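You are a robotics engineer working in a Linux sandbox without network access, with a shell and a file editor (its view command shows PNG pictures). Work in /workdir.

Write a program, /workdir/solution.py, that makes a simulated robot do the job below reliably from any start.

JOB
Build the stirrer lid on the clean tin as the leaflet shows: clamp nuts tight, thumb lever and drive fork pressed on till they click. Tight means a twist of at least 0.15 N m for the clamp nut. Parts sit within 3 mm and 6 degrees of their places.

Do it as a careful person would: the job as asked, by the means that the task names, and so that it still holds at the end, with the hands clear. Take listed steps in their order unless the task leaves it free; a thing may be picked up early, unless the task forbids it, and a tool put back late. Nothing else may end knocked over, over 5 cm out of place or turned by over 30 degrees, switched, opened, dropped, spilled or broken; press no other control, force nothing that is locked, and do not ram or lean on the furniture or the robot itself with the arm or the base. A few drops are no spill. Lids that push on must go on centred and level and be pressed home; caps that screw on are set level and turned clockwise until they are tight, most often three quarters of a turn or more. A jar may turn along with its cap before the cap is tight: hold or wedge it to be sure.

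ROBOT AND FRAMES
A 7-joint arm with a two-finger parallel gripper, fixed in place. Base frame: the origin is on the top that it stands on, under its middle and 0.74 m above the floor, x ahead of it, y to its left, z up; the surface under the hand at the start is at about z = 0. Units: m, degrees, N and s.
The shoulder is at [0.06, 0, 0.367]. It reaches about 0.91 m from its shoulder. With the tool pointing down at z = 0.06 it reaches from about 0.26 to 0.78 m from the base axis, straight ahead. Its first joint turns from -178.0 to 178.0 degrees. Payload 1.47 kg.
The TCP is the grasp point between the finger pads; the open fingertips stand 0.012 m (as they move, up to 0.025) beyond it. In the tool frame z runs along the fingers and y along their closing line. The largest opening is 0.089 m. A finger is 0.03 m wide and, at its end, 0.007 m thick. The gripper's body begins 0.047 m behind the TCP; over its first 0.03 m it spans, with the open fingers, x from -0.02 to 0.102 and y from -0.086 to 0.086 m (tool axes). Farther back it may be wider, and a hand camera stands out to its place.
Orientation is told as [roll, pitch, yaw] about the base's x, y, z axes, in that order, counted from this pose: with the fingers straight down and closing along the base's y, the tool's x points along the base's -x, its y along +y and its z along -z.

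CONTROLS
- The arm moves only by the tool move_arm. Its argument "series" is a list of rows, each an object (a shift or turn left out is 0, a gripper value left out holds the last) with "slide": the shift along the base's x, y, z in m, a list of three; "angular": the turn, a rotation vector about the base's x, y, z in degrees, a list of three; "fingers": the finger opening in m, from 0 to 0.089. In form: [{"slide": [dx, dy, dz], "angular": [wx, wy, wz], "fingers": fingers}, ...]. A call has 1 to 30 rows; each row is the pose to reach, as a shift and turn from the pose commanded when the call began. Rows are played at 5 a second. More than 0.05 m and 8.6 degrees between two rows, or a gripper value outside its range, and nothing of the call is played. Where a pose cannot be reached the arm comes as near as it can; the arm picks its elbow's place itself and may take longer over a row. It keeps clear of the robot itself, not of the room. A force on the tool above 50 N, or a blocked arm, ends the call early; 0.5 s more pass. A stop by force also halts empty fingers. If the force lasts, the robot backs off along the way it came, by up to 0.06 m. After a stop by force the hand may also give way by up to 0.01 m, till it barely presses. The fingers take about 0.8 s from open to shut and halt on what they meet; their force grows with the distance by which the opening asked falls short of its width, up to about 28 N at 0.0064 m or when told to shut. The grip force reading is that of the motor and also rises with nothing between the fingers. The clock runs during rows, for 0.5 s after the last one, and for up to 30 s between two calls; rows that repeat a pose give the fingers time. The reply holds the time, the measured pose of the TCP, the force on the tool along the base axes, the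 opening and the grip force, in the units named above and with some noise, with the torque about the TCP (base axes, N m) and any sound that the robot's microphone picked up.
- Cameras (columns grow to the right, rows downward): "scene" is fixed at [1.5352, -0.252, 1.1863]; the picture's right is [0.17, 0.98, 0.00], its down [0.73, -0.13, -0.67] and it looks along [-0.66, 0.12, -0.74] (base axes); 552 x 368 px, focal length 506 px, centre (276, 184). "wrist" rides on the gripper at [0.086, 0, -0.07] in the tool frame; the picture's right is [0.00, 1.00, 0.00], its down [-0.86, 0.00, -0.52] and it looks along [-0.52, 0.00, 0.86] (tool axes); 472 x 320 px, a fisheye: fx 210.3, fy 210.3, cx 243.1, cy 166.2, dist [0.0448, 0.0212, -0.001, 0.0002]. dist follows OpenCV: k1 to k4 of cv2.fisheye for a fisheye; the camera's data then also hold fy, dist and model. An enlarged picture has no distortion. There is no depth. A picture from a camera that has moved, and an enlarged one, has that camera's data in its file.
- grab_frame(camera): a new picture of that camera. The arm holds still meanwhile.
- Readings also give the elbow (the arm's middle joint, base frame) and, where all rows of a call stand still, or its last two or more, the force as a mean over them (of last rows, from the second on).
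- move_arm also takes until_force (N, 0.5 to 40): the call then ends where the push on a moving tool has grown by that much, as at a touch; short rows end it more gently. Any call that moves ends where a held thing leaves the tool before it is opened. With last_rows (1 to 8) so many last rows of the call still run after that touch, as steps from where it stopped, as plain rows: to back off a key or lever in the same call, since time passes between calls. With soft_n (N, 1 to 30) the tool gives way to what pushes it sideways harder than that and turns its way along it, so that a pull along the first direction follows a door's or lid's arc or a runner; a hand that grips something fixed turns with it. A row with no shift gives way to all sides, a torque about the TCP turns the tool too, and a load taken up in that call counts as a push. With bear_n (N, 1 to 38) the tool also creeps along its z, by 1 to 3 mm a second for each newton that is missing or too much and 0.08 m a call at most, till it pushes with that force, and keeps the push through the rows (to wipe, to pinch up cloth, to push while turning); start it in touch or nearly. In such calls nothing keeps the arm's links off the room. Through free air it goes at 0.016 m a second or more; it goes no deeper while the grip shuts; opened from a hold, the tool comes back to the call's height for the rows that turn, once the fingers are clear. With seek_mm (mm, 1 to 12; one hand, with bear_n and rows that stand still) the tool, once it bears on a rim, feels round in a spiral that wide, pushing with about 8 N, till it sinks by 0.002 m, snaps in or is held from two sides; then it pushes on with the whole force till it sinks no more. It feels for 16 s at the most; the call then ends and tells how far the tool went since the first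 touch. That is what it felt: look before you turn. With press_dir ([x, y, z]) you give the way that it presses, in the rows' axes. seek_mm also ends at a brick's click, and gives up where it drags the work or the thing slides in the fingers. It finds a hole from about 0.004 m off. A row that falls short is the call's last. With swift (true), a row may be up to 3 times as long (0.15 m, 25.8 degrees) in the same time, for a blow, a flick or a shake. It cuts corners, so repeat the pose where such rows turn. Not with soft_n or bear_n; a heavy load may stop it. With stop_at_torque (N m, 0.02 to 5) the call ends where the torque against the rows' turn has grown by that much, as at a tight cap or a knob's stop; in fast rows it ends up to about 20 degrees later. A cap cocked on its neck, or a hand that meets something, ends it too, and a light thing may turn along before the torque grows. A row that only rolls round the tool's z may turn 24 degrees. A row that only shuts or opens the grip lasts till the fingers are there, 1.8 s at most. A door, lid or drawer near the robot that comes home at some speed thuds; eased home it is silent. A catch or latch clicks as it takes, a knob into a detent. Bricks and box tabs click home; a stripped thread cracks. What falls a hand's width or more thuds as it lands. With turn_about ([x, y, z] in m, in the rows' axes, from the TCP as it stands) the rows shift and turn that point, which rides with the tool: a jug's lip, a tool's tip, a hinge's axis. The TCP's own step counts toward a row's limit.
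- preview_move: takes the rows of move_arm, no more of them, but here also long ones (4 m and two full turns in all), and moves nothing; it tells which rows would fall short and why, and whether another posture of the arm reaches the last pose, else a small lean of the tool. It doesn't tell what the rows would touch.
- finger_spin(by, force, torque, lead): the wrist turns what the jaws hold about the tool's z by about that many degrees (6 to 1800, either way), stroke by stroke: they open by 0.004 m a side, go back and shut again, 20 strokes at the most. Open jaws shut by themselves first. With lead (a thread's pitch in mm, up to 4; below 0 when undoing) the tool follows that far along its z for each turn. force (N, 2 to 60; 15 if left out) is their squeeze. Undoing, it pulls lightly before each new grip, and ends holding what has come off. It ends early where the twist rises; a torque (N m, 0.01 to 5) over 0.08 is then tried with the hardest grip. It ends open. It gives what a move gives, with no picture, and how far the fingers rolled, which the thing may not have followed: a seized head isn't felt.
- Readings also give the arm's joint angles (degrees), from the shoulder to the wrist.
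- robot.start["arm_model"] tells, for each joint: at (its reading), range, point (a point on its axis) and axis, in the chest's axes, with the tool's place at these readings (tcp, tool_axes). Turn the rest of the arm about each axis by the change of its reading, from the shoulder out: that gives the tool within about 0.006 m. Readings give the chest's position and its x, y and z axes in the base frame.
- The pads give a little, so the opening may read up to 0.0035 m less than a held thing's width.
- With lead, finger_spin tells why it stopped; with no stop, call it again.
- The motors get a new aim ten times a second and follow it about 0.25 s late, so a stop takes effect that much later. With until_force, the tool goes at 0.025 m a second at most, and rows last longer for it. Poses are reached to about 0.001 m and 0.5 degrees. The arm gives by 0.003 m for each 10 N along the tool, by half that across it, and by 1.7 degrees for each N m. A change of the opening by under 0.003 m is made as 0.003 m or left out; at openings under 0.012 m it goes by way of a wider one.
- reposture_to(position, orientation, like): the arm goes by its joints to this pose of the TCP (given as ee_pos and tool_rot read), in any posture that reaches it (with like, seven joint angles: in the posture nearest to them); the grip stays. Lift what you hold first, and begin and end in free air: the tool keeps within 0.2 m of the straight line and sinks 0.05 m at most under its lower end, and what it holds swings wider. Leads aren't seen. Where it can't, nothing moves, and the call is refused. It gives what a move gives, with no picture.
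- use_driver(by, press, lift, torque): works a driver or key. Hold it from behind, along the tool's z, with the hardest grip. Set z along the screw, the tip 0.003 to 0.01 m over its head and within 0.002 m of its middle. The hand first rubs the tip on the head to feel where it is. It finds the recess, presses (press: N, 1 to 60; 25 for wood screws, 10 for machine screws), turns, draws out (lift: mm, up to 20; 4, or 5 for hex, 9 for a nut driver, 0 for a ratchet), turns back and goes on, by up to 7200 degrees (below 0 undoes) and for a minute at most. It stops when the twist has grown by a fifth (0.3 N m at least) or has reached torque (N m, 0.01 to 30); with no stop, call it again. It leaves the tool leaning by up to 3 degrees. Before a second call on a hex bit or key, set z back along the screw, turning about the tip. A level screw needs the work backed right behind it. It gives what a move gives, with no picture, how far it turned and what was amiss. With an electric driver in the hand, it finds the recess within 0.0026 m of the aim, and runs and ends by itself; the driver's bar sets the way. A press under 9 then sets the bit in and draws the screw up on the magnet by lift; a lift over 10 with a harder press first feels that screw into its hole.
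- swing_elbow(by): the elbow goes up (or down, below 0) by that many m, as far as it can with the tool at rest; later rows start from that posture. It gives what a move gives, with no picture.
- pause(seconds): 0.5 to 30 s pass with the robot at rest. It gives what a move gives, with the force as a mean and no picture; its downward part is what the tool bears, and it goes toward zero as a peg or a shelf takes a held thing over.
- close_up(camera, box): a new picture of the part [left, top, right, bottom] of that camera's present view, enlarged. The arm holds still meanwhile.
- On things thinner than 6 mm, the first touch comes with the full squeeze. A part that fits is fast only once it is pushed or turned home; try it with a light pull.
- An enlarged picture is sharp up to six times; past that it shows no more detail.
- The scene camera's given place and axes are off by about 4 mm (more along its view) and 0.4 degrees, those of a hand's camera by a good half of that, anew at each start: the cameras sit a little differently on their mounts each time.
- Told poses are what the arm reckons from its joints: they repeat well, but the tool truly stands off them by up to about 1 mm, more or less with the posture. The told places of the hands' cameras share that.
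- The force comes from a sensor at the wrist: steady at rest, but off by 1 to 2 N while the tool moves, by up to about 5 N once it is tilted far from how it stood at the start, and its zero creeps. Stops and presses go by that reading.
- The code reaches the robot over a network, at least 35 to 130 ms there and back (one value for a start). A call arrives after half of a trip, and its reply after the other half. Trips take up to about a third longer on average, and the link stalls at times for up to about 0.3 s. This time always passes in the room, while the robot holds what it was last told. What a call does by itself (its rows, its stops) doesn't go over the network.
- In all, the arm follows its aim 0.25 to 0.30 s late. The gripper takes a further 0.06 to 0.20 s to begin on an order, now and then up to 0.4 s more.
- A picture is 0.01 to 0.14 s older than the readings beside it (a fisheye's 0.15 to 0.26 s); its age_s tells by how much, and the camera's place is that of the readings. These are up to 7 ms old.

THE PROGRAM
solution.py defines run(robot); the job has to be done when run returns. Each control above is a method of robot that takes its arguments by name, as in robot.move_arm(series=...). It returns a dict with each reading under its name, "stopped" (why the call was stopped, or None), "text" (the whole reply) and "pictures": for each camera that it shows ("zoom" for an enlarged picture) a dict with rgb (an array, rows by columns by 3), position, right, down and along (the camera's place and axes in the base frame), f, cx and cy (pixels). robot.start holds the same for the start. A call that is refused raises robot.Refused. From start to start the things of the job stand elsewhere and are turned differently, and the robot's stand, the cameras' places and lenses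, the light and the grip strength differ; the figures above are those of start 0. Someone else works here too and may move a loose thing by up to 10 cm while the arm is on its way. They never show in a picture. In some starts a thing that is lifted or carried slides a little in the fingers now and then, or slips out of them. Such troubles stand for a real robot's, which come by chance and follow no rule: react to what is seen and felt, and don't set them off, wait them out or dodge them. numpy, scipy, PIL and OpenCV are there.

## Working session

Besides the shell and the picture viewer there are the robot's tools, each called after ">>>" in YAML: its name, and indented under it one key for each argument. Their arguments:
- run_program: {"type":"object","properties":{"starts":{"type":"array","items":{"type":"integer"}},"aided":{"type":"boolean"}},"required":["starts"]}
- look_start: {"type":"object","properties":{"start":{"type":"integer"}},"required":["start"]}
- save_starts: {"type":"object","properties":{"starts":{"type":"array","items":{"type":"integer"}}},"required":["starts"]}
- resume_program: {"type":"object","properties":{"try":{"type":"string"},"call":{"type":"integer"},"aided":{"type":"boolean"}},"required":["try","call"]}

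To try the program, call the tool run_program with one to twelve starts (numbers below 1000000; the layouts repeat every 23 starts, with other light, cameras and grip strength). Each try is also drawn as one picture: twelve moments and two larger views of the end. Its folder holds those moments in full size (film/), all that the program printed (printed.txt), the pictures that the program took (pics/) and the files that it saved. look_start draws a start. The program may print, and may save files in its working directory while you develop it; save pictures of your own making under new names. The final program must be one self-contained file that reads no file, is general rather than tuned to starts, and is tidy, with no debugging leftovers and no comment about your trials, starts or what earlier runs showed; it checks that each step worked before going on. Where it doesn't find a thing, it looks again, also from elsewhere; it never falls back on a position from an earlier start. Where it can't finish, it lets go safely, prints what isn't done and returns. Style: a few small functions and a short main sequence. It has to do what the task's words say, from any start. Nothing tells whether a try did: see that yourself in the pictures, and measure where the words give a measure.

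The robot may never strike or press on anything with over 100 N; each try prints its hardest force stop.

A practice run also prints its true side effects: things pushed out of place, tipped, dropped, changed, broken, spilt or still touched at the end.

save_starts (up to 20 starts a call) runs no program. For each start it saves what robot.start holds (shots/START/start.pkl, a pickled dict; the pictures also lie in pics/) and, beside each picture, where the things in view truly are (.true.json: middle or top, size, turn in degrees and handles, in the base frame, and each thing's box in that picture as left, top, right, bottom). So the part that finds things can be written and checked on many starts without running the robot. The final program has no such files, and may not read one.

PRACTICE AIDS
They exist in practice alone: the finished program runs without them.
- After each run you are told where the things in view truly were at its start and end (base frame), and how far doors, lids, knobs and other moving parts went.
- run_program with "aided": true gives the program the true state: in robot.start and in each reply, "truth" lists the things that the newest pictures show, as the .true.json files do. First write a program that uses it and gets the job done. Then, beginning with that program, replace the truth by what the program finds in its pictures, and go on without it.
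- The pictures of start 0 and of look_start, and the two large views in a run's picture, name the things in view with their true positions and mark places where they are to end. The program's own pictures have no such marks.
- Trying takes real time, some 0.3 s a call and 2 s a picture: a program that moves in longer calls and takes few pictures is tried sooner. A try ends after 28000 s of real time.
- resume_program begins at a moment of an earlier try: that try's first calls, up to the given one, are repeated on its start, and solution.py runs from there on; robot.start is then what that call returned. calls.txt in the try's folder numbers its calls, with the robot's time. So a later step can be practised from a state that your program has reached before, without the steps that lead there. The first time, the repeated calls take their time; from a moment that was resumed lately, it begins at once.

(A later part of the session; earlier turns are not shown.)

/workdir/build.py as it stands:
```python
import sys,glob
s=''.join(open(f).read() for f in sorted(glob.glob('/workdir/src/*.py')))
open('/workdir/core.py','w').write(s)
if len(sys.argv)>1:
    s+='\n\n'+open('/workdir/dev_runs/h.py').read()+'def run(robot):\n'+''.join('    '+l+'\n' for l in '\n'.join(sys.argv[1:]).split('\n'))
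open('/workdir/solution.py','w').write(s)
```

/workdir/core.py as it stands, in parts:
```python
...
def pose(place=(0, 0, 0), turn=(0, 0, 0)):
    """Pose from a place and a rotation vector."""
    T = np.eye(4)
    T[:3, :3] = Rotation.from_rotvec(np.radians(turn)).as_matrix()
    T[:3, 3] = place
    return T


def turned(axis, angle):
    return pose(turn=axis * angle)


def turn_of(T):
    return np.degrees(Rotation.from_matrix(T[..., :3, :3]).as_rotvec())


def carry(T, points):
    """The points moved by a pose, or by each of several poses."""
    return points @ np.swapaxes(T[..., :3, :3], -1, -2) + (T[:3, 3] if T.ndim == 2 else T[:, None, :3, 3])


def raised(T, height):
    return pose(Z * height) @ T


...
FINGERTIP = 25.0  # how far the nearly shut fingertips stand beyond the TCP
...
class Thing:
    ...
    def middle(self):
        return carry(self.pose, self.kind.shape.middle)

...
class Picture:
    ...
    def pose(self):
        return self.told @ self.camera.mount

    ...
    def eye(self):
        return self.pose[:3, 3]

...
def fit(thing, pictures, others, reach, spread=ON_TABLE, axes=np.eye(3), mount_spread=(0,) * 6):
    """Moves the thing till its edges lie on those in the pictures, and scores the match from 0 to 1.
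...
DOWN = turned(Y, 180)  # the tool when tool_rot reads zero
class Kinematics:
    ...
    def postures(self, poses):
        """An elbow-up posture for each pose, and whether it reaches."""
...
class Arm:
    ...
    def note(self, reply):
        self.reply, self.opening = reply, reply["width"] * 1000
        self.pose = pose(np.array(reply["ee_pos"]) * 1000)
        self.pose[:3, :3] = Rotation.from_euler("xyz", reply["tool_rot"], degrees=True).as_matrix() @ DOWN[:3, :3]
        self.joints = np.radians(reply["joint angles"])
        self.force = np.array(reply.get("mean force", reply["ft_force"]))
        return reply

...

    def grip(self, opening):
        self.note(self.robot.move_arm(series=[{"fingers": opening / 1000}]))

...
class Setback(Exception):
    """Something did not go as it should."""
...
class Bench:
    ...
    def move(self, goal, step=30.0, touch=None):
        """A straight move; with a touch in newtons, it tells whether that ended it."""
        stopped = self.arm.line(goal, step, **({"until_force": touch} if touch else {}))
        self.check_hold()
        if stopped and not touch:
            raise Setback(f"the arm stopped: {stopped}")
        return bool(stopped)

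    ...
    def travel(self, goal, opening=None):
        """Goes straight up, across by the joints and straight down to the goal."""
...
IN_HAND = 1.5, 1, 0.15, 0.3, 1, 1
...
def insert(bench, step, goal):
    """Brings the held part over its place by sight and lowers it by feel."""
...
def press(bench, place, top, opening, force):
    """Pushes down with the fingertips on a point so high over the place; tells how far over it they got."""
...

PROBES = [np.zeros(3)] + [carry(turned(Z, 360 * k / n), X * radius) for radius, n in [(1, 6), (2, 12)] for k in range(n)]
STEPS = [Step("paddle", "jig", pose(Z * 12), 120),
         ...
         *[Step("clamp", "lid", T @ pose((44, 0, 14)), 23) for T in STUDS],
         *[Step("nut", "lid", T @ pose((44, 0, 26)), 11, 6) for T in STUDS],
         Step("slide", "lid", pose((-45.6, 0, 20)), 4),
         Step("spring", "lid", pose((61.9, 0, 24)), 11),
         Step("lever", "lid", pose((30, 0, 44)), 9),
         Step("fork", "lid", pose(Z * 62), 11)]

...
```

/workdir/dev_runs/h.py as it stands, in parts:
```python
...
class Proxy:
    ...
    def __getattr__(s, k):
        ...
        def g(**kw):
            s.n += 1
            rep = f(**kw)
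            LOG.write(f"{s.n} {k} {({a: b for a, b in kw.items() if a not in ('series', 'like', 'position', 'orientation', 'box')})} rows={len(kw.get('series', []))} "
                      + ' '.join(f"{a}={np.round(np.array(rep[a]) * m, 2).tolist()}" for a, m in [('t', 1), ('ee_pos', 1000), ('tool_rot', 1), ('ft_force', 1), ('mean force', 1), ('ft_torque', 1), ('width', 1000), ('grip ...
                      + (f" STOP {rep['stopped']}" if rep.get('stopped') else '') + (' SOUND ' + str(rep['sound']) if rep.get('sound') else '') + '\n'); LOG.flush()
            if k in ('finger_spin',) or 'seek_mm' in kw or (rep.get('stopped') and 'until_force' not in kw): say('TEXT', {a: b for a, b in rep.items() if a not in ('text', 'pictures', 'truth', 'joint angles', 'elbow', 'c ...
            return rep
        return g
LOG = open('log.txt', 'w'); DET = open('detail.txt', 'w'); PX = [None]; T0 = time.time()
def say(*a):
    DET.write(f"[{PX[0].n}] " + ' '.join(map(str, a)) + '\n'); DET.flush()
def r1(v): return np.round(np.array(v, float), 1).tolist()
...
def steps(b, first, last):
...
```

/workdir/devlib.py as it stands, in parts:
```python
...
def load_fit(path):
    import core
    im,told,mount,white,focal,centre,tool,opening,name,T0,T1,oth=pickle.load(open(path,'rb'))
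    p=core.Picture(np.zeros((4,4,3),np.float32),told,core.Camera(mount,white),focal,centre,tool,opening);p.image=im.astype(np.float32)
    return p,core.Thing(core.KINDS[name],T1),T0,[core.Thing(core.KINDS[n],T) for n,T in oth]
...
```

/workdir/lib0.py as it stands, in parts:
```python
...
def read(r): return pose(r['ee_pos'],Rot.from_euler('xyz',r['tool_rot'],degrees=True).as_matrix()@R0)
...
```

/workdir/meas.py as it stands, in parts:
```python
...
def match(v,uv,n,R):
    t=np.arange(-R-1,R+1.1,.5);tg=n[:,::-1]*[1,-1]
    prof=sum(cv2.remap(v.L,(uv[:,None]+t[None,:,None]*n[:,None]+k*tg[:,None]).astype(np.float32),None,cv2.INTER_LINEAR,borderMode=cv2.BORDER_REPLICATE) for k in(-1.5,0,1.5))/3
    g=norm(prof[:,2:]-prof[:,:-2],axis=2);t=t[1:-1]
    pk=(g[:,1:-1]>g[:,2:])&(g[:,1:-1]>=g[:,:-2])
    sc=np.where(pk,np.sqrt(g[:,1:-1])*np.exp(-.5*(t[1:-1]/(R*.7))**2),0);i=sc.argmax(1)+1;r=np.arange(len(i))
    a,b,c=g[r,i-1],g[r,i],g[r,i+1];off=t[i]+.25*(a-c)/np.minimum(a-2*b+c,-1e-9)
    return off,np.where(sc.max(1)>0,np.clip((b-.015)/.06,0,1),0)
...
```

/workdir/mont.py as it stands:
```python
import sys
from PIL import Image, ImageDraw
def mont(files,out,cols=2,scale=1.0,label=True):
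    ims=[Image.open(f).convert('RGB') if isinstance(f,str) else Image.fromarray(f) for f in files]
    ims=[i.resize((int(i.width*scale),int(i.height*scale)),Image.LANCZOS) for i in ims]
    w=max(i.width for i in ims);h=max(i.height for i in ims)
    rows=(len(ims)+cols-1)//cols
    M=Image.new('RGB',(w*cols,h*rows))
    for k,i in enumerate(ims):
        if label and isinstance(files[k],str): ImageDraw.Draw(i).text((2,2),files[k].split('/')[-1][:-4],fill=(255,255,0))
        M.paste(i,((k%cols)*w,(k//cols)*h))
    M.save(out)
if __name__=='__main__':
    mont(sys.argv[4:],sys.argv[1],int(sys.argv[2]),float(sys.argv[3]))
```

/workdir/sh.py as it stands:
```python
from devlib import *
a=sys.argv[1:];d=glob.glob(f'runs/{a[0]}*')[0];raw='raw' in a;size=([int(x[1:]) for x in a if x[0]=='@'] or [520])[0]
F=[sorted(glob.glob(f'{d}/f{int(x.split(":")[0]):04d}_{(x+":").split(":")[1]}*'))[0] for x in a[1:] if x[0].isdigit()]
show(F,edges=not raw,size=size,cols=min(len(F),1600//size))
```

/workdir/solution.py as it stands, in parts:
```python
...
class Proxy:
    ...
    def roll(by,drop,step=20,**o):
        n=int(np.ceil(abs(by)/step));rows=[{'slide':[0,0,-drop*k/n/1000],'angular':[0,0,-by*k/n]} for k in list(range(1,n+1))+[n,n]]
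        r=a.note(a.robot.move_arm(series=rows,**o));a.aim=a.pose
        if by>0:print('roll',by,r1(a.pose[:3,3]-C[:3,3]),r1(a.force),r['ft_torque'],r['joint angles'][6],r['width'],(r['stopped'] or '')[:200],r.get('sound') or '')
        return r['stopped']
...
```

```bash
cd /workdir && grep -h -o "gripper_force[^,]*" runs/00[2-7]*/printed.txt runs/00[2-7]*/*.txt 2>/dev/null | sort | uniq -c | sort -rn | head -5; python3 - <<'E'
import re
p='/workdir/src/d_arm.py';s=open(p).read()
s=s.replace('''    def grip(self, opening):''','''    def roll(self, angle, drop=0.0, step=22.0, **options):
        """Turns the upright tool clockwise while it sinks by so many mm; tells why it stopped early, or None."""
        count = int(np.ceil(abs(angle) / step))
        rows = [{"slide": [0, 0, -share * drop / 1000], "angular": [0, 0, -share * angle]}
                for share in [*np.arange(1, count + 1) / count, 1, 1]]
        stopped = self.note(self.robot.move_arm(series=rows, **options))["stopped"]
        self.aim = self.pose if stopped else raised(self.aim, -drop) @ turned(carry(inv(self.aim), self.aim[:3, 3] - Z), angle)
        return stopped

    def grip(self, opening):''')
open(p,'w').write(s)
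p='/workdir/src/g_job.py';s=open(p).read()
s=s.replace('''PROBES = [''','''def press_lever(bench, thing, goal):
    say("pressed", press(bench, goal, 11.5, 0, 38))
    thing.pose = goal


def press_fork(bench, thing, goal):
    say("pressed", press(bench, goal, 18.9, 0, 38))
    thing.pose = goal


def screw(bench, nut, goal):
    """Runs the nut down stroke by stroke, and then tightens it in small steps."""
    arm, tool = bench.arm, pose(goal[:3, 3] + Z * (nut.pose[2, 3] - goal[2, 3] + 18.5 + FINGERTIP)) @ DOWN
    tool = tool @ turned(Z, -150 - np.degrees(bench.model.postures(tool)[0][0, 6]))
    bench.travel(raised(tool, 20), 29)
    if bench.move(tool, 2, touch=5):
        raise Setback("the hand met the nut")
    for _ in range(14):
        arm.grip(0)
        if arm.roll(280, 0.8, stop_at_torque=0.1):
            break
        say("stroke", arm.reply["ft_torque"], r1(arm.force), r1(arm.pose[:3, 3]), arm.reply["joint angles"][6])
        arm.grip(29)
        arm.roll(-280, step=23.5)
    twists = []
    while len(twists) < 10 and np.sum(np.array(twists) > 0.19) < 2:
        arm.roll(4, step=2)
        twists.append(arm.reply["ft_torque"][2])
    say("twists", twists)
    arm.grip(29)
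    bench.move(raised(arm.aim, 30), 8)
    nut.pose = goal


PROBES = [''')
s=s.replace("11, 6) for T","11, 6, screw) for T")
s=s.replace('''pose((30, 0, 44)), 9),''','''pose((30, 0, 44)), 9, 6, press_lever),''').replace('''pose(Z * 62), 11)]''','''pose(Z * 59), 11, 8, press_fork)]''')
open(p,'w').write(s)
p='/workdir/dev_runs/h.py';s=open(p).read()
s=s.replace("or (rep.get('stopped') and 'until_force' not in kw): say('TEXT', {a: b for a, b in rep.items() if a not in ('text', 'pictures', 'truth', 'joint angles', 'elbow', 'chest position', 'chest axes')})","or (rep.get('stopped') and 'until_force' not in kw): say('STOP', rep['stopped'][:150])\n            if set(rep) - KEYS or any(w in rep.get('text', '') for w in ('click', 'thud', 'crack', 'sound')): say('KEYS', {a: rep[a] for a in set(rep) - KEYS}, rep['text'][-200:].replace('\\n', '|') if any(w in rep.get('text', '') for w in ('click', 'thud', 'crack', 'sound')) else '')")
s=s.replace("LOG = open(","KEYS = {'text', 'pictures', 'truth', 'joint angles', 'elbow', 'chest position', 'chest axes', 'stopped', 't', 'ee_pos', 'tool_rot', 'ft_force', 'mean force', 'ft_torque', 'width', 'gripper_force'}\nLOG = open(")
open(p,'w').write(s)
E
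./py build.py "b=restore(robot,'/workdir/runs/015_start10/st7.pkl'); steps(b,7,15)"; ./py -c "
from core import *
T=pose((1,2,3))@DOWN
print(np.round(turn_of(T@turned(carry(inv(T),T[:3,3]-Z),30)@inv(T)),1))"
```

```text
      6 gripper_force: 0.0
      4 gripper_force: 0.1
      2 gripper_force=21.8 joint angles=[0.7
      2 gripper_force=20.6 joint angles=[15.4
      2 gripper_force=0.1 joint angles=[15.8
[ -0.  -0. -30.]
```

```bash
cd /workdir && python3 - <<'E'
p='/workdir/src/d_arm.py';s=open(p).read()
s=s.replace("raised(self.aim, -drop) @ turned(carry(inv(self.aim), self.aim[:3, 3] - Z), angle)","pose(place - drop * Z, -angle * Z) @ pose(-place) @ self.aim")
s=s.replace("        count = int(np.ceil(abs(angle) / step))\n","        count, place = int(np.ceil(abs(angle) / step)), self.aim[:3, 3]\n")
open(p,'w').write(s)
E
./py build.py "b=restore(robot,'/workdir/runs/015_start10/st7.pkl'); steps(b,7,15)"
```

```text
(no output)
```

>>> resume_program:
  try: "015_start10"
  call: 328

```text
start 10: the program ran to its end; ended at 534 s after 107 calls; force stops 0; side effects: wt nut is still touched; picture: runs/019_start10/film.png
truly, at the start (base frame, m): stirrer paddle middle [0.768, -0.366, 0.092], turned 19.0 degrees; stirrer lid middle [0.219, -0.23, 0.027], turned -39.0 degrees; shaft seal middle [0.331, 0.035, 0.007], turned 168.0 degrees; rim clamp middle [0.411, -0.488, 0.007], turned 64.0 degrees; rim clamp middle [0.398, -0.362, 0.007], turned 133.0 degrees; rim clamp middle [0.47, -0.519, 0.007], turned 0.0 degrees; rim clamp middle [0.484, -0.357, 0.007], turned -129.0 degrees; pouring slide middle [0.647, -0.245, 0.012], turned -11.0 degrees; lever spring middle [0.629, -0.543, 0.009], turned 22.0 degrees; clamp nut middle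 [0.316, -0.363, 0.011], turned 44.0 degrees; clamp nut middle [0.516, -0.388, 0.011], turned -157.0 degrees; clamp nut middle [0.577, -0.176, 0.011], turned 92.0 degrees; clamp nut middle [0.576, -0.448, 0.011], turned 71.0 degrees; thumb lever middle [0.322, -0.045, 0.006], turned -126.0 degrees; drive fork middle [0.352, -0.087, 0.008], turned -117.0 degrees; leaflet middle [0.479, 0.136, 0.133], turned -36.0 degrees
truly, at the end (base frame, m): stirrer paddle middle [0.424, -0.213, 0.104], turned -45.0 degrees; stirrer lid middle [0.443, -0.232, 0.152], turned -45.0 degrees; shaft seal middle [0.424, -0.213, 0.168], turned 110.0 degrees; rim clamp middle [0.374, -0.222, 0.141], turned -170.0 degrees; rim clamp middle [0.432, -0.164, 0.142], turned 80.0 degrees; rim clamp middle [0.475, -0.205, 0.142], turned 8.0 degrees; rim clamp middle [0.415, -0.264, 0.14], turned -100.0 degrees; pouring slide middle [0.647, -0.245, 0.012], turned -11.0 degrees; lever spring middle [0.629, -0.543, 0.009], turned 22.0 degrees; clamp nut middle [0.467, -0.207, 0.175], turned -166.0 degrees; clamp nut middle [0.516, -0.388, 0.011], turned -157.0 degrees; clamp nut middle [0.577, -0.176, 0.011], turned 92.0 degrees; clamp nut middle [0.576, -0.448, 0.011], turned 71.0 degrees; thumb lever middle [0.322, -0.045, 0.006], turned -126.0 degrees; drive fork middle [0.352, -0.087, 0.008], turned -117.0 degrees; leaflet middle [0.479, 0.136, 0.133], turned -36.0 degrees
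step 7 failed Setback('the nut does not go in') 435
```

```bash
cd /workdir && grep -v plan runs/019_start10/detail.txt | tail -n +18 | cut -c1-140 | grep -v "line  left" | head -60; ls runs/019_start10 | tr '\n' ' '
```

```text
[341] KEYS {"joints allow a turn about the tool's z of": [150.0, -280.0]} 
[342] KEYS {'5.41 times; it has an f, cx and cy of its own': ''} 
[342]   fit nut n1 s0.75 d[-0.9, -0.9, -0.0] r[-0.0, 0.2, -0.1] at[318.1, -362.3, 35.4] hand
[343] KEYS {"joints allow a turn about the tool's z of": [150.0, -280.0]} 
[349] KEYS {"joints allow a turn about the tool's z of": [340.0, -170.0]} 
[350] KEYS {'5.44 times; it has an f, cx and cy of its own': ''} 
[350]   fit nut n1 s0.76 d[0.7, 0.1, 0.0] r[-0.0, 0.4, -0.0] at[340.5, -360.1, 39.4] hand
[351] KEYS {"joints allow a turn about the tool's z of": [340.0, -170.0]} 
[352] KEYS {"joints allow a turn about the tool's z of": [340.0, -170.0]} 
[352]   line 3 left[-0.4, 0.1, 1.2] f[-0.2, -0.5, 1.7] w22.0  
[353] KEYS {"joints allow a turn about the tool's z of": [340.0, -170.0]} 
[353]   grip 29.0 -> 28.9 0.0N f[-0.3, -0.5, 0.5]
[354] KEYS {"joints allow a turn about the tool's z of": [340.0, -170.0]} 
[355] KEYS {"joints allow a turn about the tool's z of": [340.0, -180.0]} 
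[356] KEYS {"joints allow a turn about the tool's z of": [340.0, -180.0]} 
[356]   grip 30.0 -> 28.9 0.0N f[-0.4, -0.6, 0.0]
[361] KEYS {"joints allow a turn about the tool's z of": [220.0, -220.0]} 
[362] KEYS {'6.78 times; it has an f, cx and cy of its own': ''} 
[362]   fit nut n1 s0.72 d[-0.2, -0.4, -0.4] r[0.0, 0.0, -1.2] at[339.8, -360.4, 13.2]
[363] KEYS {"joints allow a turn about the tool's z of": [220.0, -220.0]} 
[364] KEYS {'5.97 times; it has an f, cx and cy of its own': ''} 
[364]   fit nut n2 s0.75 d[-0.1, 0.1, -0.1] r[0.0, 0.0, -0.3] at[339.6, -360.2, 13.1]
[365] KEYS {"joints allow a turn about the tool's z of": [220.0, -220.0]} 
[366] KEYS {"joints allow a turn about the tool's z of": [220.0, -220.0]} 
[366]   line 5 left[0.5, -0.4, 0.1] f[-0.3, -0.1, 0.2] w28.9  
[367] KEYS {"joints allow a turn about the tool's z of": [220.0, -220.0]} 
[367]   grip 0.0 -> 21.6 28.2N f[-0.2, 0.0, 0.4]
[368] KEYS {"joints allow a turn about the tool's z of": [220.0, -220.0]} 
[369] KEYS {'5.68 times; it has an f, cx and cy of its own': ''} 
[370] KEYS {'5.65 times; it has an f, cx and cy of its own': ''} 
[370]   fit nut n1 s0.65 d[-0.4, -0.8, 0.0] r[-0.1, -0.4, -0.0] at[340.2, -359.5, 37.7] hand
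[371] KEYS {"joints allow a turn about the tool's z of": [220.0, -220.0]} 
[375] KEYS {"joints allow a turn about the tool's z of": [180.0, -170.0]} 
[376] KEYS {'5.19 times; it has an f, cx and cy of its own': ''} 
[377] KEYS {'5.17 times; it has an f, cx and cy of its own': ''} 
[377]   fit lid n1 s0.47 d[0.4, 0.6, -0.0] r[-0.0, -0.0, -0.2] at[443.4, -231.7, 151.7]
[377]   fit nut n1 s0.50 d[2.0, 0.2, 0.0] r[-0.0, 0.5, 0.0] at[469.6, -206.9, 206.0] hand
[378] KEYS {"joints allow a turn about the tool's z of": [180.0, -170.0]} 
[379] KEYS {'5.14 times; it has an f, cx and cy of its own': ''} 
[380] KEYS {'5.11 times; it has an f, cx and cy of its own': ''} 
[380]   fit lid n2 s0.59 d[-0.0, 0.0, -0.0] r[-0.0, -0.0, -0.0] at[443.4, -231.7, 151.6]
[380]   fit nut n1 s0.52 d[0.2, 0.0, 0.0] r[-0.0, -1.0, -0.0] at[468.0, -205.9, 184.4] hand
[381] KEYS {"joints allow a turn about the tool's z of": [180.0, -170.0]} 
[382] KEYS {'stopped in row 8': "the force on the tool changed by as much as was asked; the commanded pose now lies on the row's line, as fa
[382]   line 4 left[0.8, -0.1, 7.0] f[-0.2, 0.1, 0.6] w21.6 stopped in row 8: the force on 
[382] height 9.00276118232378
[383] KEYS {"joints allow a turn about the tool's z of": [180.0, -170.0]} 
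[384] KEYS {"joints allow a turn about the tool's z of": [180.0, -170.0]} 
[385] KEYS {'stopped in row 6': "the force on the tool changed by as much as was asked; the commanded pose now lies on the row's line, as fa
[385]   line 4 left[0.5, -0.2, 7.1] f[-0.5, 0.2, 0.2] w21.6 stopped in row 6: the force on 
[385] height 9.09933386331329
[386] KEYS {"joints allow a turn about the tool's z of": [180.0, -170.0]} 
[387] KEYS {"joints allow a turn about the tool's z of": [180.0, -170.0]} 
[388] KEYS {'stopped in row 6': "the force on the tool changed by as much as was asked; the commanded pose now lies on the row's line, as fa
[388]   line 4 left[0.6, -0.1, 7.0] f[-0.5, 0.1, 0.2] w21.6 stopped in row 6: the force on 
[388] height 9.00276118232378
[389] KEYS {"joints allow a turn about the tool's z of": [180.0, -170.0]} 
[390] KEYS {"joints allow a turn about the tool's z of": [180.0, -170.0]} 
[391] KEYS {'stopped in row 6': "the force on the tool changed by as much as was asked; the commanded pose now lies on the row's line, as fa
[391]   line 4 left[1.0, -0.2, 7.1] f[-0.4, -0.4, 0.4] w21.6 stopped in row 6: the force on 
calls.txt detail.txt f0335_nut.pkl f0337_nut.pkl f0342_nut.pkl f0350_nut.pkl f0362_nut.pkl f0364_nut.pkl f0370_nut.pkl f0377_lid.pkl f0377_nut.pkl f0380_lid.pkl f0380_nut.pkl film film.png log.txt pics printed.txt solution.py 
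```

```bash
cd /workdir && python3 - <<'E'
p='/workdir/dev_runs/h.py';s=open(p).read()
a=s.index("            if set(rep) - KEYS");b=s.index("\n",a)
s=s[:a]+"            if any(w in rep.get('text', '') for w in ('click', 'thud', 'crack', 'sound', 'slid', 'left the')): say('SOUND', {a: rep[a] for a in set(rep) - KEYS if 'joints allow' not in a and 'stopped in' not in a})"+s[b:]
open(p,'w').write(s)
E
grep -v KEYS runs/019_start10/detail.txt | grep height | cut -c1-18 | tr '\n' ' '; ./py sh.py 019 370 377:nut 380:nut
```

```text
[382] height 9.002 [385] height 9.099 [388] height 9.002 [391] height 9.114 [394] height 8.899 [397] height 9.302 [400] height 9.105 [403] height 9.101 [406] height 9.301 [409] height 9.302 [412] height 9.124 [415] height 9.407 [418] height 9.419 [421] height 9.408 [424] height 9.115 [427] height 9.215 [430] height 9.923 [433] height 10.40 
```

View /workdir/tmp/a.png

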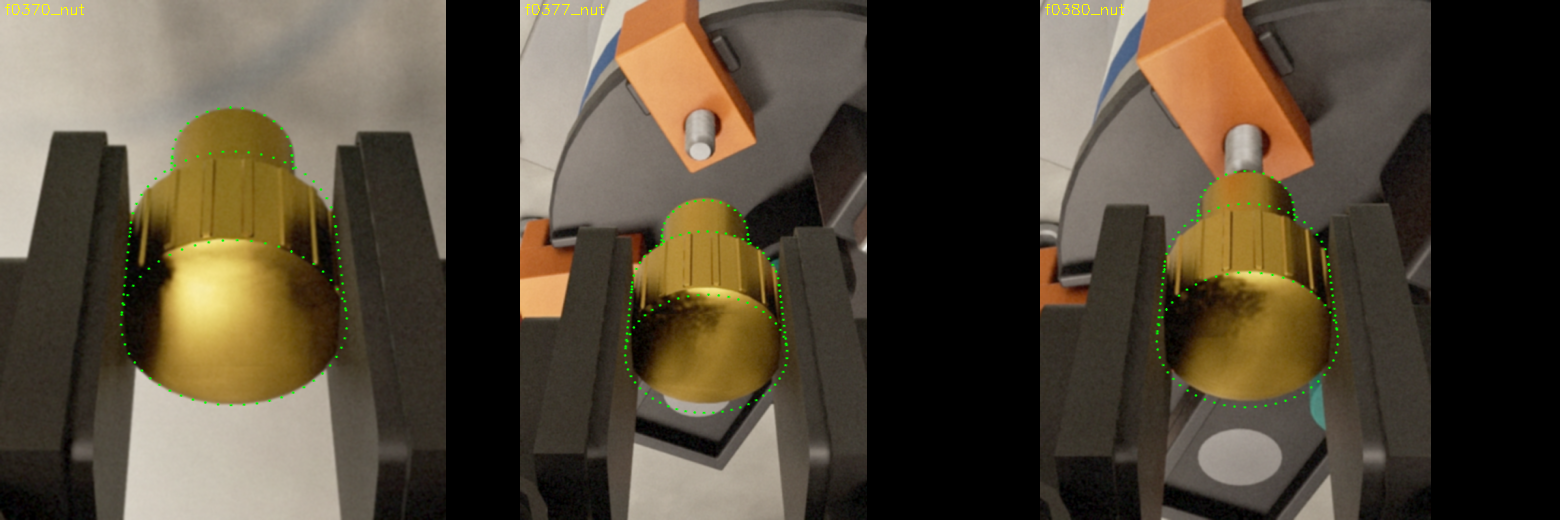

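```bash
cd /workdir && sed -n '52,110p' runs/019_start10/log.txt | sed -E 's/tool_rot=\[[^]]*\] ft_force=\[[^]]*\]//; s/move_arm//; s/STOP.*//; s/width.*//; s/rows=[0-9]+ t=[0-9.]+//' | cut -c1-150
```

```text
380 close_up {'camera': 'wrist'} rows=0 
381  {}  ee_pos=[466.3, -204.9, 205.4]  mean force=[-0.29, 0.07, 0.0] ft_torque=[0.01, -0.05, 0.0] 
382  {'until_force': 4}  ee_pos=[466.8, -205.5, 200.8]  ft_torque=[-0.03, -0.04, 0.0] 
383  {}  ee_pos=[465.8, -205.3, 204.1]  mean force=[-0.48, 0.05, -2.38] ft_torque=[0.03, -0.15, 0.0] 
384  {}  ee_pos=[467.0, -205.4, 203.2]  mean force=[-0.43, 0.12, -1.95] ft_torque=[0.02, -0.1, 0.0] 
385  {'until_force': 4}  ee_pos=[467.5, -205.6, 200.9]  ft_torque=[-0.04, 0.0, -0.01] 
386  {}  ee_pos=[466.4, -205.5, 204.1]  mean force=[-0.34, -0.04, -2.32] ft_torque=[0.04, -0.12, -0.01] 
387  {}  ee_pos=[466.4, -204.3, 203.2]  mean force=[-0.37, -0.11, -1.99] ft_torque=[0.07, -0.11, -0.01] 
388  {'until_force': 4}  ee_pos=[467.1, -204.7, 200.8]  ft_torque=[-0.06, -0.02, -0.02] 
389  {}  ee_pos=[465.6, -204.3, 204.0]  mean force=[-0.38, -0.09, -2.16] ft_torque=[0.04, -0.1, -0.01] 
390  {}  ee_pos=[465.8, -204.5, 203.5]  mean force=[-0.42, 0.02, -2.1] ft_torque=[0.03, -0.09, -0.01] 
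391  {'until_force': 4}  ee_pos=[466.5, -204.8, 200.9]  ft_torque=[0.11, -0.08, -0.01] 
392  {}  ee_pos=[465.0, -204.8, 204.4]  mean force=[0.08, -0.01, -1.94] ft_torque=[0.0, -0.14, -0.01] 
393  {}  ee_pos=[465.2, -205.3, 202.3]  mean force=[0.67, 0.54, -2.12] ft_torque=[0.05, -0.17, 0.0] 
394  {'until_force': 4}  ee_pos=[465.9, -205.5, 200.7]  ft_torque=[-0.03, -0.11, -0.01] 
395  {}  ee_pos=[464.1, -205.0, 204.2]  mean force=[1.1, 0.0, -1.71] ft_torque=[0.05, -0.14, 0.01] 
396  {}  ee_pos=[465.5, -206.1, 202.9]  mean force=[-0.18, 1.24, -1.01] ft_torque=[0.07, -0.03, -0.03] 
397  {'until_force': 4}  ee_pos=[466.5, -206.1, 201.1]  ft_torque=[-0.1, -0.06, 0.0] 
398  {}  ee_pos=[464.5, -206.3, 204.2]  mean force=[0.47, 1.54, -1.69] ft_torque=[0.14, -0.18, -0.02] 
399  {}  ee_pos=[466.8, -206.5, 203.1]  mean force=[-0.44, 0.96, -1.45] ft_torque=[0.06, -0.04, -0.01] 
400  {'until_force': 4}  ee_pos=[467.0, -206.1, 200.9]  ft_torque=[-0.05, 0.0, 0.01] 
401  {}  ee_pos=[465.7, -206.3, 203.9]  mean force=[-0.26, 0.02, -2.12] ft_torque=[0.03, -0.12, 0.0] 
402  {}  ee_pos=[468.1, -206.2, 203.3]  mean force=[-1.0, 0.34, -1.92] ft_torque=[0.07, -0.07, -0.03] 
403  {'until_force': 4}  ee_pos=[468.2, -205.7, 200.9]  ft_torque=[-0.01, -0.05, 0.0] 
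404  {}  ee_pos=[467.6, -205.1, 204.2]  mean force=[-0.98, -0.09, -2.27] ft_torque=[0.01, -0.1, -0.01] 
405  {}  ee_pos=[468.0, -204.2, 202.9]  mean force=[-0.69, -0.19, -2.04] ft_torque=[0.04, -0.18, -0.01] 
406  {'until_force': 4}  ee_pos=[468.4, -204.3, 201.1]  ft_torque=[-0.08, -0.03, 0.0] 
407  {}  ee_pos=[467.1, -204.5, 204.2]  mean force=[-0.71, -0.23, -2.19] ft_torque=[0.06, -0.11, -0.02] 
408  {}  ee_pos=[467.2, -204.6, 203.6]  mean force=[-0.49, -0.12, -2.13] ft_torque=[0.03, -0.1, 0.0] 
409  {'until_force': 4}  ee_pos=[468.1, -204.1, 201.1]  ft_torque=[-0.13, -0.03, 0.01] 
410  {}  ee_pos=[465.6, -203.4, 204.0]  mean force=[-0.49, -0.98, -2.52] ft_torque=[0.0, -0.1, -0.02] 
411  {}  ee_pos=[466.5, -203.7, 203.6]  mean force=[-0.88, -1.43, -2.05] ft_torque=[-0.06, -0.05, -0.01] 
412  {'until_force': 4}  ee_pos=[467.0, -203.6, 200.9]  ft_torque=[-0.13, -0.01, 0.01] 
413  {}  ee_pos=[464.8, -203.5, 203.9]  mean force=[0.07, -0.11, -2.23] ft_torque=[0.0, -0.12, 0.0] 
414  {}  ee_pos=[465.2, -203.6, 203.6]  mean force=[-0.3, 0.02, -2.06] ft_torque=[0.02, -0.1, -0.01] 
415  {'until_force': 4}  ee_pos=[466.2, -203.7, 201.2]  ft_torque=[-0.02, -0.02, 0.01] 
416  {}  ee_pos=[464.8, -203.4, 204.3]  mean force=[0.0, -0.13, -2.12] ft_torque=[0.03, -0.14, 0.0] 
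417  {}  ee_pos=[464.6, -204.4, 203.8]  mean force=[1.37, 0.3, -1.72] ft_torque=[0.08, -0.22, -0.01] 
418  {'until_force': 4}  ee_pos=[465.5, -204.7, 201.2]  ft_torque=[0.03, -0.08, 0.0] 
419  {}  ee_pos=[463.3, -204.4, 205.2]  mean force=[2.49, 0.33, -1.19] ft_torque=[0.05, -0.23, -0.01] 
420  {}  ee_pos=[464.5, -205.0, 203.5]  mean force=[2.85, 0.47, 0.9] ft_torque=[-0.01, -0.04, -0.02] 
421  {'until_force': 4}  ee_pos=[465.7, -205.3, 201.2]  ft_torque=[-0.11, -0.17, 0.01] 
422  {}  ee_pos=[463.1, -204.6, 205.4]  mean force=[4.04, 0.47, -0.33] ft_torque=[0.07, -0.25, -0.01] 
423  {}  ee_pos=[463.8, -205.5, 204.6]  mean force=[4.55, 1.66, 1.81] ft_torque=[0.14, -0.07, -0.02] 
424  {'until_force': 4}  ee_pos=[465.9, -205.8, 200.9]  ft_torque=[-0.02, -0.04, 0.0] 
425  {}  ee_pos=[463.8, -206.0, 204.2]  mean force=[1.24, 0.89, -1.91] ft_torque=[0.05, -0.15, 0.01] 
426  {}  ee_pos=[465.2, -206.3, 203.1]  mean force=[-0.11, 2.7, -0.3] ft_torque=[0.12, 0.01, -0.02] 
427  {'until_force': 4}  ee_pos=[466.7, -206.3, 201.0]  ft_torque=[0.03, -0.03, 0.02] 
428  {}  ee_pos=[464.0, -206.5, 204.3]  mean force=[1.89, 3.38, -1.7] ft_torque=[0.27, -0.16, -0.02] 
429  {}  ee_pos=[465.0, -206.7, 203.5]  mean force=[0.77, 4.19, 0.85] ft_torque=[0.17, 0.0, -0.01] 
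430  {'until_force': 4}  ee_pos=[466.3, -206.6, 201.7]  ft_torque=[0.09, -0.11, 0.01] 
431  {}  ee_pos=[464.8, -207.3, 204.2]  mean force=[1.49, 4.02, -2.31] ft_torque=[0.29, -0.21, 0.01] 
432  {}  ee_pos=[465.3, -207.3, 203.8]  mean force=[0.67, 4.17, -0.43] ft_torque=[0.15, -0.09, -0.03] 
433  {'until_force': 4}  ee_pos=[467.0, -207.2, 202.2]  ft_torque=[0.05, -0.14, 0.02] 
434  {}  ee_pos=[465.1, -207.8, 206.0]  mean force=[0.78, 3.0, -1.51] ft_torque=[0.07, -0.09, 0.0] 
435  {}  ee_pos=[466.1, -207.7, 204.2]  mean force=[0.58, 2.85, -0.21] ft_torque=[0.03, -0.09, 0.0] 
```

View /workdir/runs/019_start10/film.png

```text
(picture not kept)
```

```bash
cd /workdir && for r in 016 017 018; do echo == $r; n=$(grep -n "until_force': 4" runs/${r}_start10/log.txt | head -1 | cut -d: -f1); sed -n "$((n-1)),$((n+11))p" runs/${r}_start10/log.txt | sed -E 's/move_arm//; s/STOP.*/STOP/; s/width.*N?//; s/rows=[0-9]+ t=[0-9.]+//; s/ft_force=(\[[^]]*\]) mean force/f/' | cut -c1-170; cat runs/${r}_start10/printed.txt | head -8 | cut -c1-150; done
```

```text
== 016
382  {}  ee_pos=[468.7, -206.7, 204.5] tool_rot=[-0.2, 0.5, 160.3] f=[-0.49, -0.01, 0.03] ft_torque=[0.0, -0.02, 0.0] 
383  {'until_force': 4}  ee_pos=[468.6, -206.6, 197.9] tool_rot=[-0.1, 0.6, 160.3] f=[-0.74, 0.76, 0.8] ft_torque=[-0.08, -0.11, 0.0] 
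384  {}  ee_pos=[468.1, -206.4, 204.2] tool_rot=[-0.3, 0.6, 160.3] f=[-0.43, 0.15, -2.31] ft_torque=[0.0, -0.14, -0.01] 
385  {'until_force': 5}  ee_pos=[468.3, -206.5, 197.9] tool_rot=[-0.2, 0.6, 160.3] ft_force=[-0.4, 0.7, -1.4] ft_torque=[-0.03, -0.11, 0.0] 
386 finger_spin {'by': 360, 'lead': 1, 'torque': 0.2}  ee_pos=[467.8, -205.8, 198.7] tool_rot=[-0.5, 1.0, 159.6] f=[-0.32, -0.07, 0.04] ft_torque=[-0.01, -0.02, 0.0] 
387 close_up {'camera': 'wrist'} rows=0 
388 close_up {'camera': 'wrist'} rows=0 
389 finger_spin {'by': 360, 'lead': 1, 'torque': 0.2}  ee_pos=[467.6, -206.3, 199.0] tool_rot=[-0.8, 0.9, 159.6] f=[-0.36, 0.14, 0.08] ft_torque=[-0.02, -0.06, 0.0] 
390 close_up {'camera': 'wrist'} rows=0 
391 close_up {'camera': 'wrist'} rows=0 
392 finger_spin {'by': 360, 'lead': 1, 'torque': 0.2}  ee_pos=[467.4, -206.2, 199.5] tool_rot=[-1.4, 0.6, 159.3] f=[-0.39, 0.1, -0.2] ft_torque=[-0.04, -0.05, -0.01] 
393 close_up {'camera': 'wrist'} rows=0 
394 close_up {'camera': 'wrist'} rows=0 
over [-0.7, -0.3, 6.0, 0.0, 0.0, -0.1] 385
t: 490.2; ee_pos: [0.4678, -0.2058, 0.1987]; tool_rot: [-0.5, 1.0, 159.6]; ft_force: [-0.2, 0.1, 0.1]; mean force: [-0.32, -0.07, 0.04]; ft_torque: [-
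strokes: 4
[-0.9, -0.7, 5.4, 0.0, -0.0, -0.1] 0.71 0.799999999999983
t: 518.1; ee_pos: [0.4676, -0.2063, 0.199]; tool_rot: [-0.8, 0.9, 159.6]; ft_force: [-0.5, 0.0, -0.1]; mean force: [-0.36, 0.14, 0.08]; ft_torque: [-0
strokes: 4
[-0.7, -0.4, 4.3, -0.1, -0.1, -0.1] 0.71 1.0999999999999943
t: 546.3; ee_pos: [0.4674, -0.2062, 0.1995]; tool_rot: [-1.4, 0.6, 159.3]; ft_force: [-0.4, 0.3, -0.1]; mean force: [-0.39, 0.1, -0.2]; ft_torque: [-0
== 017
roll -140 [0.5, -0.2, -0.1] [-0.4, 0.1, 0.1] [0.01, -0.05, -0.01] -145.3 0.03  
roll 280 [0.0, -0.8, -0.4] [-0.4, -0.1, 0.0] [0.01, -0.1, -0.01] 130.0 0.0  
roll -280 [0.2, -0.8, -0.3] [-0.6, -0.2, 0.2] [-0.01, -0.07, -0.01] -145.8 0.03  
roll 280 [-0.1, -0.4, -1.1] [-0.3, -0.1, 0.2] [0.0, -0.05, -0.01] 130.3 0.0  
roll -280 [-0.2, -0.2, -1.4] [-0.4, -0.1, 0.1] [0.04, -0.06, -0.01] -146.0 0.03  
[0.2, -0.1, 5.4, -0.0, -0.1, -179.9] 0.13
roll 280 [0.0, -0.4, -2.4] [-0.6, 0.0, 0.1] [-0.02, -0.02, -0.01] 130.5 0.0  
roll -280 [0.4, -0.1, -2.3] [-0.5, 0.0, -0.1] [-0.01, -0.08, -0.01] -145.3 0.03  
== 018
381  {}  ee_pos=[467.8, -206.3, 206.0] tool_rot=[-0.4, 0.1, 160.4] f=[-0.47, -0.04, -0.04] ft_torque=[0.0, -0.09, -0.01] 
382  {'until_force': 4}  ee_pos=[467.7, -206.3, 199.9] tool_rot=[-0.4, 0.0, 160.4] ft_force=[-0.4, 0.0, -0.3] ft_torque=[0.0, -0.05, 0.0] 
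383  {}  ee_pos=[467.8, -206.3, 204.1] tool_rot=[-0.4, 0.1, 159.9] f=[-0.51, 0.09, -0.18] ft_torque=[-0.01, -0.02, 0.0] 
384  {}  ee_pos=[469.1, -206.4, 202.6] tool_rot=[-0.4, 0.1, 159.9] f=[-0.34, -0.05, -0.24] ft_torque=[0.03, -0.06, 0.0] 
385  {'until_force': 4}  ee_pos=[469.2, -206.5, 201.0] tool_rot=[-0.4, 0.1, 159.9] ft_force=[-0.3, 0.1, -0.4] ft_torque=[-0.01, -0.04, -0.01] 
386  {}  ee_pos=[469.1, -206.4, 204.9] tool_rot=[-0.3, -0.4, 160.4] f=[-0.33, -0.01, -0.25] ft_torque=[0.0, -0.07, -0.01] 
387  {}  ee_pos=[467.8, -205.4, 203.4] tool_rot=[-0.3, -0.4, 160.4] f=[-0.39, -0.12, -0.21] ft_torque=[0.01, -0.08, -0.01] 
388  {'until_force': 4}  ee_pos=[468.3, -205.5, 197.0] tool_rot=[-0.4, -0.4, 160.3] ft_force=[-0.8, -0.4, 0.6] ft_torque=[0.07, -0.08, -0.02] 
389  {}  ee_pos=[468.3, -205.4, 197.0] tool_rot=[0.1, -0.2, 160.3] f=[-0.5, -0.16, 0.25] ft_torque=[0.03, -0.09, 0.0] 
390  {}  ee_pos=[468.4, -205.4, 199.9] tool_rot=[0.4, 0.4, 159.8] f=[-0.51, -0.01, 0.23] ft_torque=[0.01, -0.06, -0.01] 
391  {}  ee_pos=[468.0, -205.5, 197.2] tool_rot=[0.4, 0.4, 159.8] f=[-0.46, -0.06, 0.14] ft_torque=[0.01, -0.07, 0.0] 
392  {}  ee_pos=[468.2, -205.2, 197.4] tool_rot=[0.4, 0.2, -60.4] f=[-0.58, -0.03, -0.14] ft_torque=[0.0, -0.05, -0.01] 
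393  {}  ee_pos=[468.1, -205.2, 197.5] tool_rot=[0.4, 0.2, -60.3] f=[-0.75, -0.06, 0.2] ft_torque=[0.04, -0.08, 0.01] 
over [-1.1, -1.4, 5.2, -0.2, -0.2, -0.2] 388
roll 280 [-0.3, -0.3, -0.2] [-0.4, -0.1, 0.3] [0.01, -0.09, -0.03] 130.9 0.0216  
roll 280 [0.4, 0.1, -1.3] [-0.2, 0.2, 0.1] [0.0, -0.05, -0.01] 130.9 0.022  
[-0.6, -1.2, 5.6, -0.2, -0.2, -0.2] 0.67
roll 280 [0.1, 0.2, -2.1] [-0.4, -0.3, 0.0] [0.01, -0.07, -0.03] 131.2 0.0216  
roll 280 [0.0, 0.1, -2.4] [-0.7, 0.2, 0.2] [-0.02, -0.06, -0.03] 130.2 0.022  
[-0.7, -1.2, 3.6, -0.2, -0.1, -0.2] 0.66
roll 280 [0.1, -0.1, -3.5] [-0.6, -0.2, 0.2] [0.05, -0.02, -0.03] 130.3 0.0216  sed: invalid option -- '1'
Usage: sed [OPTION]... {script-only-if-no-other-script} [input-file]...

  -n, --quiet, --silent
                 suppress automatic printing of pattern space
      --debug
                 annotate program execution
  -e script, --expression=script
                 add the script to the commands to be executed
  -f script-file, --file=script-file
                 add the contents of script-file to the commands to be executed
  --follow-symlinks
                 follow symlinks when processing in place
  -i[SUFFIX], --in-place[=SUFFIX]
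                 edit files in place (makes backup if SUFFIX supplied)
  -l N, --line-length=N
                 specify the desired line-wrap length for the 'l' command
  --posix
                 disable all GNU extensions.
  -E, -r, --regexp-extended
                 use extended regular expressions in the script
                 (for portability use POSIX -E).
  -s, --separate
                 consider files as separate rather than as a single,
                 continuous long stream.
      --sandbox
                 operate in sandbox mode (disable e/r/w commands).
  -u, --unbuffered
                 load minimal amounts of data from the input files and flush
                 the output buffers more often
  -z, --null-data
                 separate lines by NUL characters
      --help     display this help and exit
      --version  output version information and exit

If no -e, --expression, -f, or --file option is given, then the first
non-option argument is taken as the sed script to interpret.  All
remaining arguments are names of input files; if no input files are
specified, then the standard input is read.

GNU sed home page: <https://www.gnu.org/software/sed/>.
General help using GNU software: <https://www.gnu.org/gethelp/>.
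```

```bash
cd /workdir && cat > tmp/t.py <<'E'
import sys;sys.path.insert(0,'/workdir')
from devlib import *
from core import *
def r1(v): return np.round(np.array(v, float), 1).tolist()
for run,names in [('019',['0370_nut','0377_nut','0380_nut']),('018',['0370_nut','0377_nut','0380_nut'])]:
  H=None
  for n in names:
    p,t,T0,oth=load_fit(f'runs/{run}_start10/f{n}.pkl')
    if H is None: H=inv(p.tool)@t.pose
    print(run,n)
    for dz in (0,2,4):
      for sp in [(1.5,1,.15,.3,1,1),(4,1,4,.3,5,1)]:
        t.pose=p.tool@pose((0,0,dz))@H
        s=fit(t,[p],oth,3,sp,p.tool[:3,:3]); D=inv(p.tool)@t.pose
        print('  ',dz,sp[2],round(s,2),r1(carry(D,t.kind.shape.middle)-carry(H,t.kind.shape.middle)),r1(turn_of(D@inv(H))))
E
./py tmp/t.py
```

```text
019 0370_nut
   0 0.15 0.65 [-0.0, -0.0, 0.0] [-0.1, -0.2, -0.0]
   0 4 0.69 [-1.1, -0.1, 1.1] [-0.1, -0.1, -0.0]
   2 0.15 0.66 [-1.8, -0.1, 2.0] [-0.0, -0.0, -0.0]
   2 4 0.69 [-1.2, -0.1, 1.2] [-0.1, -0.1, -0.0]
   4 0.15 0.47 [-2.5, -0.1, 4.0] [-0.1, -0.3, -0.0]
   4 4 0.45 [-3.1, -0.3, 5.3] [-0.0, -4.4, -0.0]
019 0377_nut
   0 0.15 0.5 [2.0, 0.2, 0.0] [-0.0, 0.5, 0.0]
   0 4 0.64 [-1.4, 0.3, 4.9] [0.0, 4.1, -0.0]
   2 0.15 0.63 [1.3, 0.3, 2.0] [0.0, -0.2, 0.0]
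   2 4 0.69 [0.1, 0.3, 3.5] [0.0, 0.1, 0.0]
   4 0.15 0.69 [-0.3, 0.3, 4.0] [0.0, 0.1, 0.0]
   4 4 0.69 [0.0, 0.3, 3.6] [0.0, 0.2, 0.0]
019 0380_nut
   0 0.15 0.51 [2.0, 0.2, 0.0] [-0.0, -0.5, -0.0]
   0 4 0.68 [-0.7, 0.3, 3.8] [0.0, 1.0, -0.0]
   2 0.15 0.63 [0.8, 0.3, 2.0] [-0.0, -0.2, 0.0]
   2 4 0.69 [-0.4, 0.3, 3.4] [-0.0, -0.0, 0.0]
   4 0.15 0.69 [-0.8, 0.3, 4.0] [0.0, 0.1, 0.0]
   4 4 0.69 [-0.4, 0.3, 3.5] [-0.0, 0.0, 0.0]
018 0370_nut
   0 0.15 0.67 [-0.0, -0.0, 0.0] [-0.1, -0.0, -0.0]
   0 4 0.66 [-0.8, -0.1, 0.7] [-0.1, -0.2, -0.0]
   2 0.15 0.63 [-1.9, -0.2, 2.0] [-0.0, -0.2, -0.0]
   2 4 0.66 [-0.8, -0.1, 0.8] [-0.1, -0.2, -0.0]
   4 0.15 0.49 [-2.4, -0.0, 4.0] [-0.1, -0.4, -0.0]
   4 4 0.47 [-2.7, -0.2, 4.8] [-0.1, -3.7, -0.0]
018 0377_nut
   0 0.15 0.68 [0.0, 0.5, 0.0] [-0.0, 0.1, 0.0]
   0 4 0.69 [-0.4, 0.4, 0.4] [-0.0, -0.1, 0.0]
   2 0.15 0.63 [-1.6, 0.4, 2.0] [0.0, 0.1, -0.0]
   2 4 0.68 [-0.5, 0.4, 0.5] [-0.0, -0.2, 0.0]
   4 0.15 0.55 [-2.6, 0.4, 4.0] [-0.0, 0.5, 0.0]
   4 4 0.5 [-2.9, 0.3, 4.8] [-0.0, -1.6, -0.0]
018 0380_nut
   0 0.15 0.67 [0.2, 0.2, 0.0] [-0.1, -0.0, 0.0]
   0 4 0.68 [-0.7, 0.1, 0.8] [-0.0, -0.7, -0.0]
   2 0.15 0.65 [-1.5, 0.1, 2.0] [-0.0, -0.2, -0.0]
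   2 4 0.68 [-0.8, 0.1, 0.9] [-0.0, -0.7, -0.0]
   4 0.15 0.58 [-2.6, 0.2, 4.0] [-0.1, 0.9, 0.0]
   4 4 0.51 [-1.7, 0.3, 3.6] [-0.1, -1.5, -0.0]
```

```bash
cd /workdir && cat > tmp/t.py <<'E'
import sys,re;sys.path.insert(0,'/workdir')
from devlib import *
from core import *
def r1(v): return np.round(np.array(v, float), 1).tolist()
for run in ['010','014','015']:
  H=None;last=None
  for l in open(f'runs/{run}_start10/detail.txt'):
    if 'grip 0.0' in l or ('grip' in l and ' 2' in l.split('->')[1][5:9]): H=None
    m=re.match(r'\[(\d+)\]   fit (\w+) .* hand',l)
    if not m: continue
    p,t,T0,oth=load_fit(f'runs/{run}_start10/f{int(m[1]):04d}_{m[2]}.pkl')
    if H is None: H=inv(p.tool)@t.pose;print()
    t.pose=p.tool@H;s0=fit(t,[p],oth,3,IN_HAND,p.tool[:3,:3])
    best=[]
    for dz in (0,3,6):
        t.pose=raised(p.tool@H,-dz);t0=time.time()
        s=fit(t,[p],oth,3,(4,1,4,.3,5,1),p.tool[:3,:3]); D=inv(p.tool)@t.pose
        best.append((round(s,2),r1(carry(D,t.kind.shape.middle)-carry(H,t.kind.shape.middle)),r1(turn_of(D@inv(H)))[1],dz))
    print(run,m[1],m[2],round(s0,2),*max(best),best[0][0])
E
./py tmp/t.py
```

```text
010 90 paddle 0.58 0.58 [-0.0, 0.1, -0.0] 0.0 3 0.58
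010 99 paddle 0.51 0.52 [-0.2, -0.3, -0.3] -0.2 3 0.52
010 104 paddle 0.51 0.52 [-0.0, -0.5, -0.5] -0.3 3 0.51

010 138 lid 0.61 0.61 [-0.1, -0.1, -0.2] 0.1 0 0.61
010 146 lid 0.6 0.6 [-0.2, 0.2, 0.1] 0.1 0 0.6
010 151 lid 0.58 0.59 [-0.0, -0.3, -0.4] 0.2 0 0.59

010 176 seal 0.82 0.84 [-0.8, -0.0, 0.8] -0.4 0 0.84
010 182 seal 0.78 0.82 [-1.1, -0.4, 1.1] -0.9 0 0.82
010 185 seal 0.8 0.83 [-0.7, -0.4, 1.0] -0.6 0 0.83

015 177 seal 0.77 0.84 [-1.4, 0.1, 1.7] 0.1 0 0.84
015 183 seal 0.68 0.82 [-1.4, 0.0, 2.1] -4.0 0 0.82
015 186 seal 0.69 0.82 [-1.6, -0.3, 1.7] -3.8 0 0.82

015 216 clamp 0.78 0.79 [-0.4, 0.1, 0.5] 0.0 0 0.79
015 222 clamp 0.76 0.76 [-0.5, 0.6, -0.3] -0.0 0 0.76
015 225 clamp 0.75 0.76 [0.1, 0.4, -0.7] -0.1 0 0.76

015 247 clamp 0.73 0.73 [-0.2, 0.1, 0.2] -0.2 0 0.73
015 254 clamp 0.76 0.77 [-0.6, -0.1, -0.0] -0.6 0 0.77
015 257 clamp 0.75 0.76 [-0.8, -0.1, 0.5] -1.0 0 0.76

015 280 clamp 0.7 0.73 [-0.6, 0.1, 0.8] -0.3 0 0.73
015 286 clamp 0.76 0.77 [0.3, 0.8, 0.5] -0.9 0 0.77
015 289 clamp 0.75 0.76 [0.2, 0.5, 0.7] -1.1 0 0.76

015 311 clamp 0.72 0.72 [-0.0, -0.1, 0.0] 0.0 0 0.72
015 317 clamp 0.73 0.75 [0.2, 0.1, 0.6] -1.1 0 0.75
015 320 clamp 0.7 0.75 [-0.6, -0.2, 1.3] -1.3 0 0.75
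```

```bash
cd /workdir && cat > tmp/t.py <<'E'
import sys,re;sys.path.insert(0,'/workdir')
from devlib import *
from core import *
import collections
R=collections.defaultdict(list)
for run in sys.argv[1:]:
 for d in glob.glob(f'runs/{run}_*'):
  for l in open(f'{d}/detail.txt'):
    m=re.match(r'\[(\d+)\]   fit (\w+) n[12] ',l)
    if not m or 'hand' in l: continue
    p,t,T0,oth=load_fit(f'{d}/f{int(m[1]):04d}_{m[2]}.pkl')
    if t.middle[2]>100: continue
    s=fit(t,[p],oth,1.5,(5,5,5,.2,.2,5))
    z=carry(t.pose,t.kind.shape.points)[:,2].min()
    if s>.5:R[m[2],round(t.pose[2,2])].append((round(z,1),round(-z/(p.eye[2]-t.middle[2])*100,1)))
for k,v in R.items(): print(k,'z',[float(a) for a,b in v],'% too big',np.round(np.median([b for a,b in v]),2))
E
./py tmp/t.py 010 011 012 013 014 015 016 018 019
```

```text
('paddle', 1) z [-1.2, -1.4] % too big 0.6
('jig', 1) z [0.2, 0.7, 1.2, 1.3] % too big -0.35
('lid', 1) z [0.5, 0.6] % too big -0.45
('seal', 1) z [-0.7, -0.3, -0.6, -0.6] % too big 0.45
('clamp', 1) z [0.2, 0.2, 0.6, 0.3, 0.9, 0.8, 0.5, 0.3] % too big -0.3
('nut', 0) z [-0.7, -0.6, -1.1, -1.1, -1.0, -0.7] % too big 1.0
('nut', 1) z [-0.7, -1.0, -1.2, -1.0, -0.8, -0.7] % too big 0.65
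```

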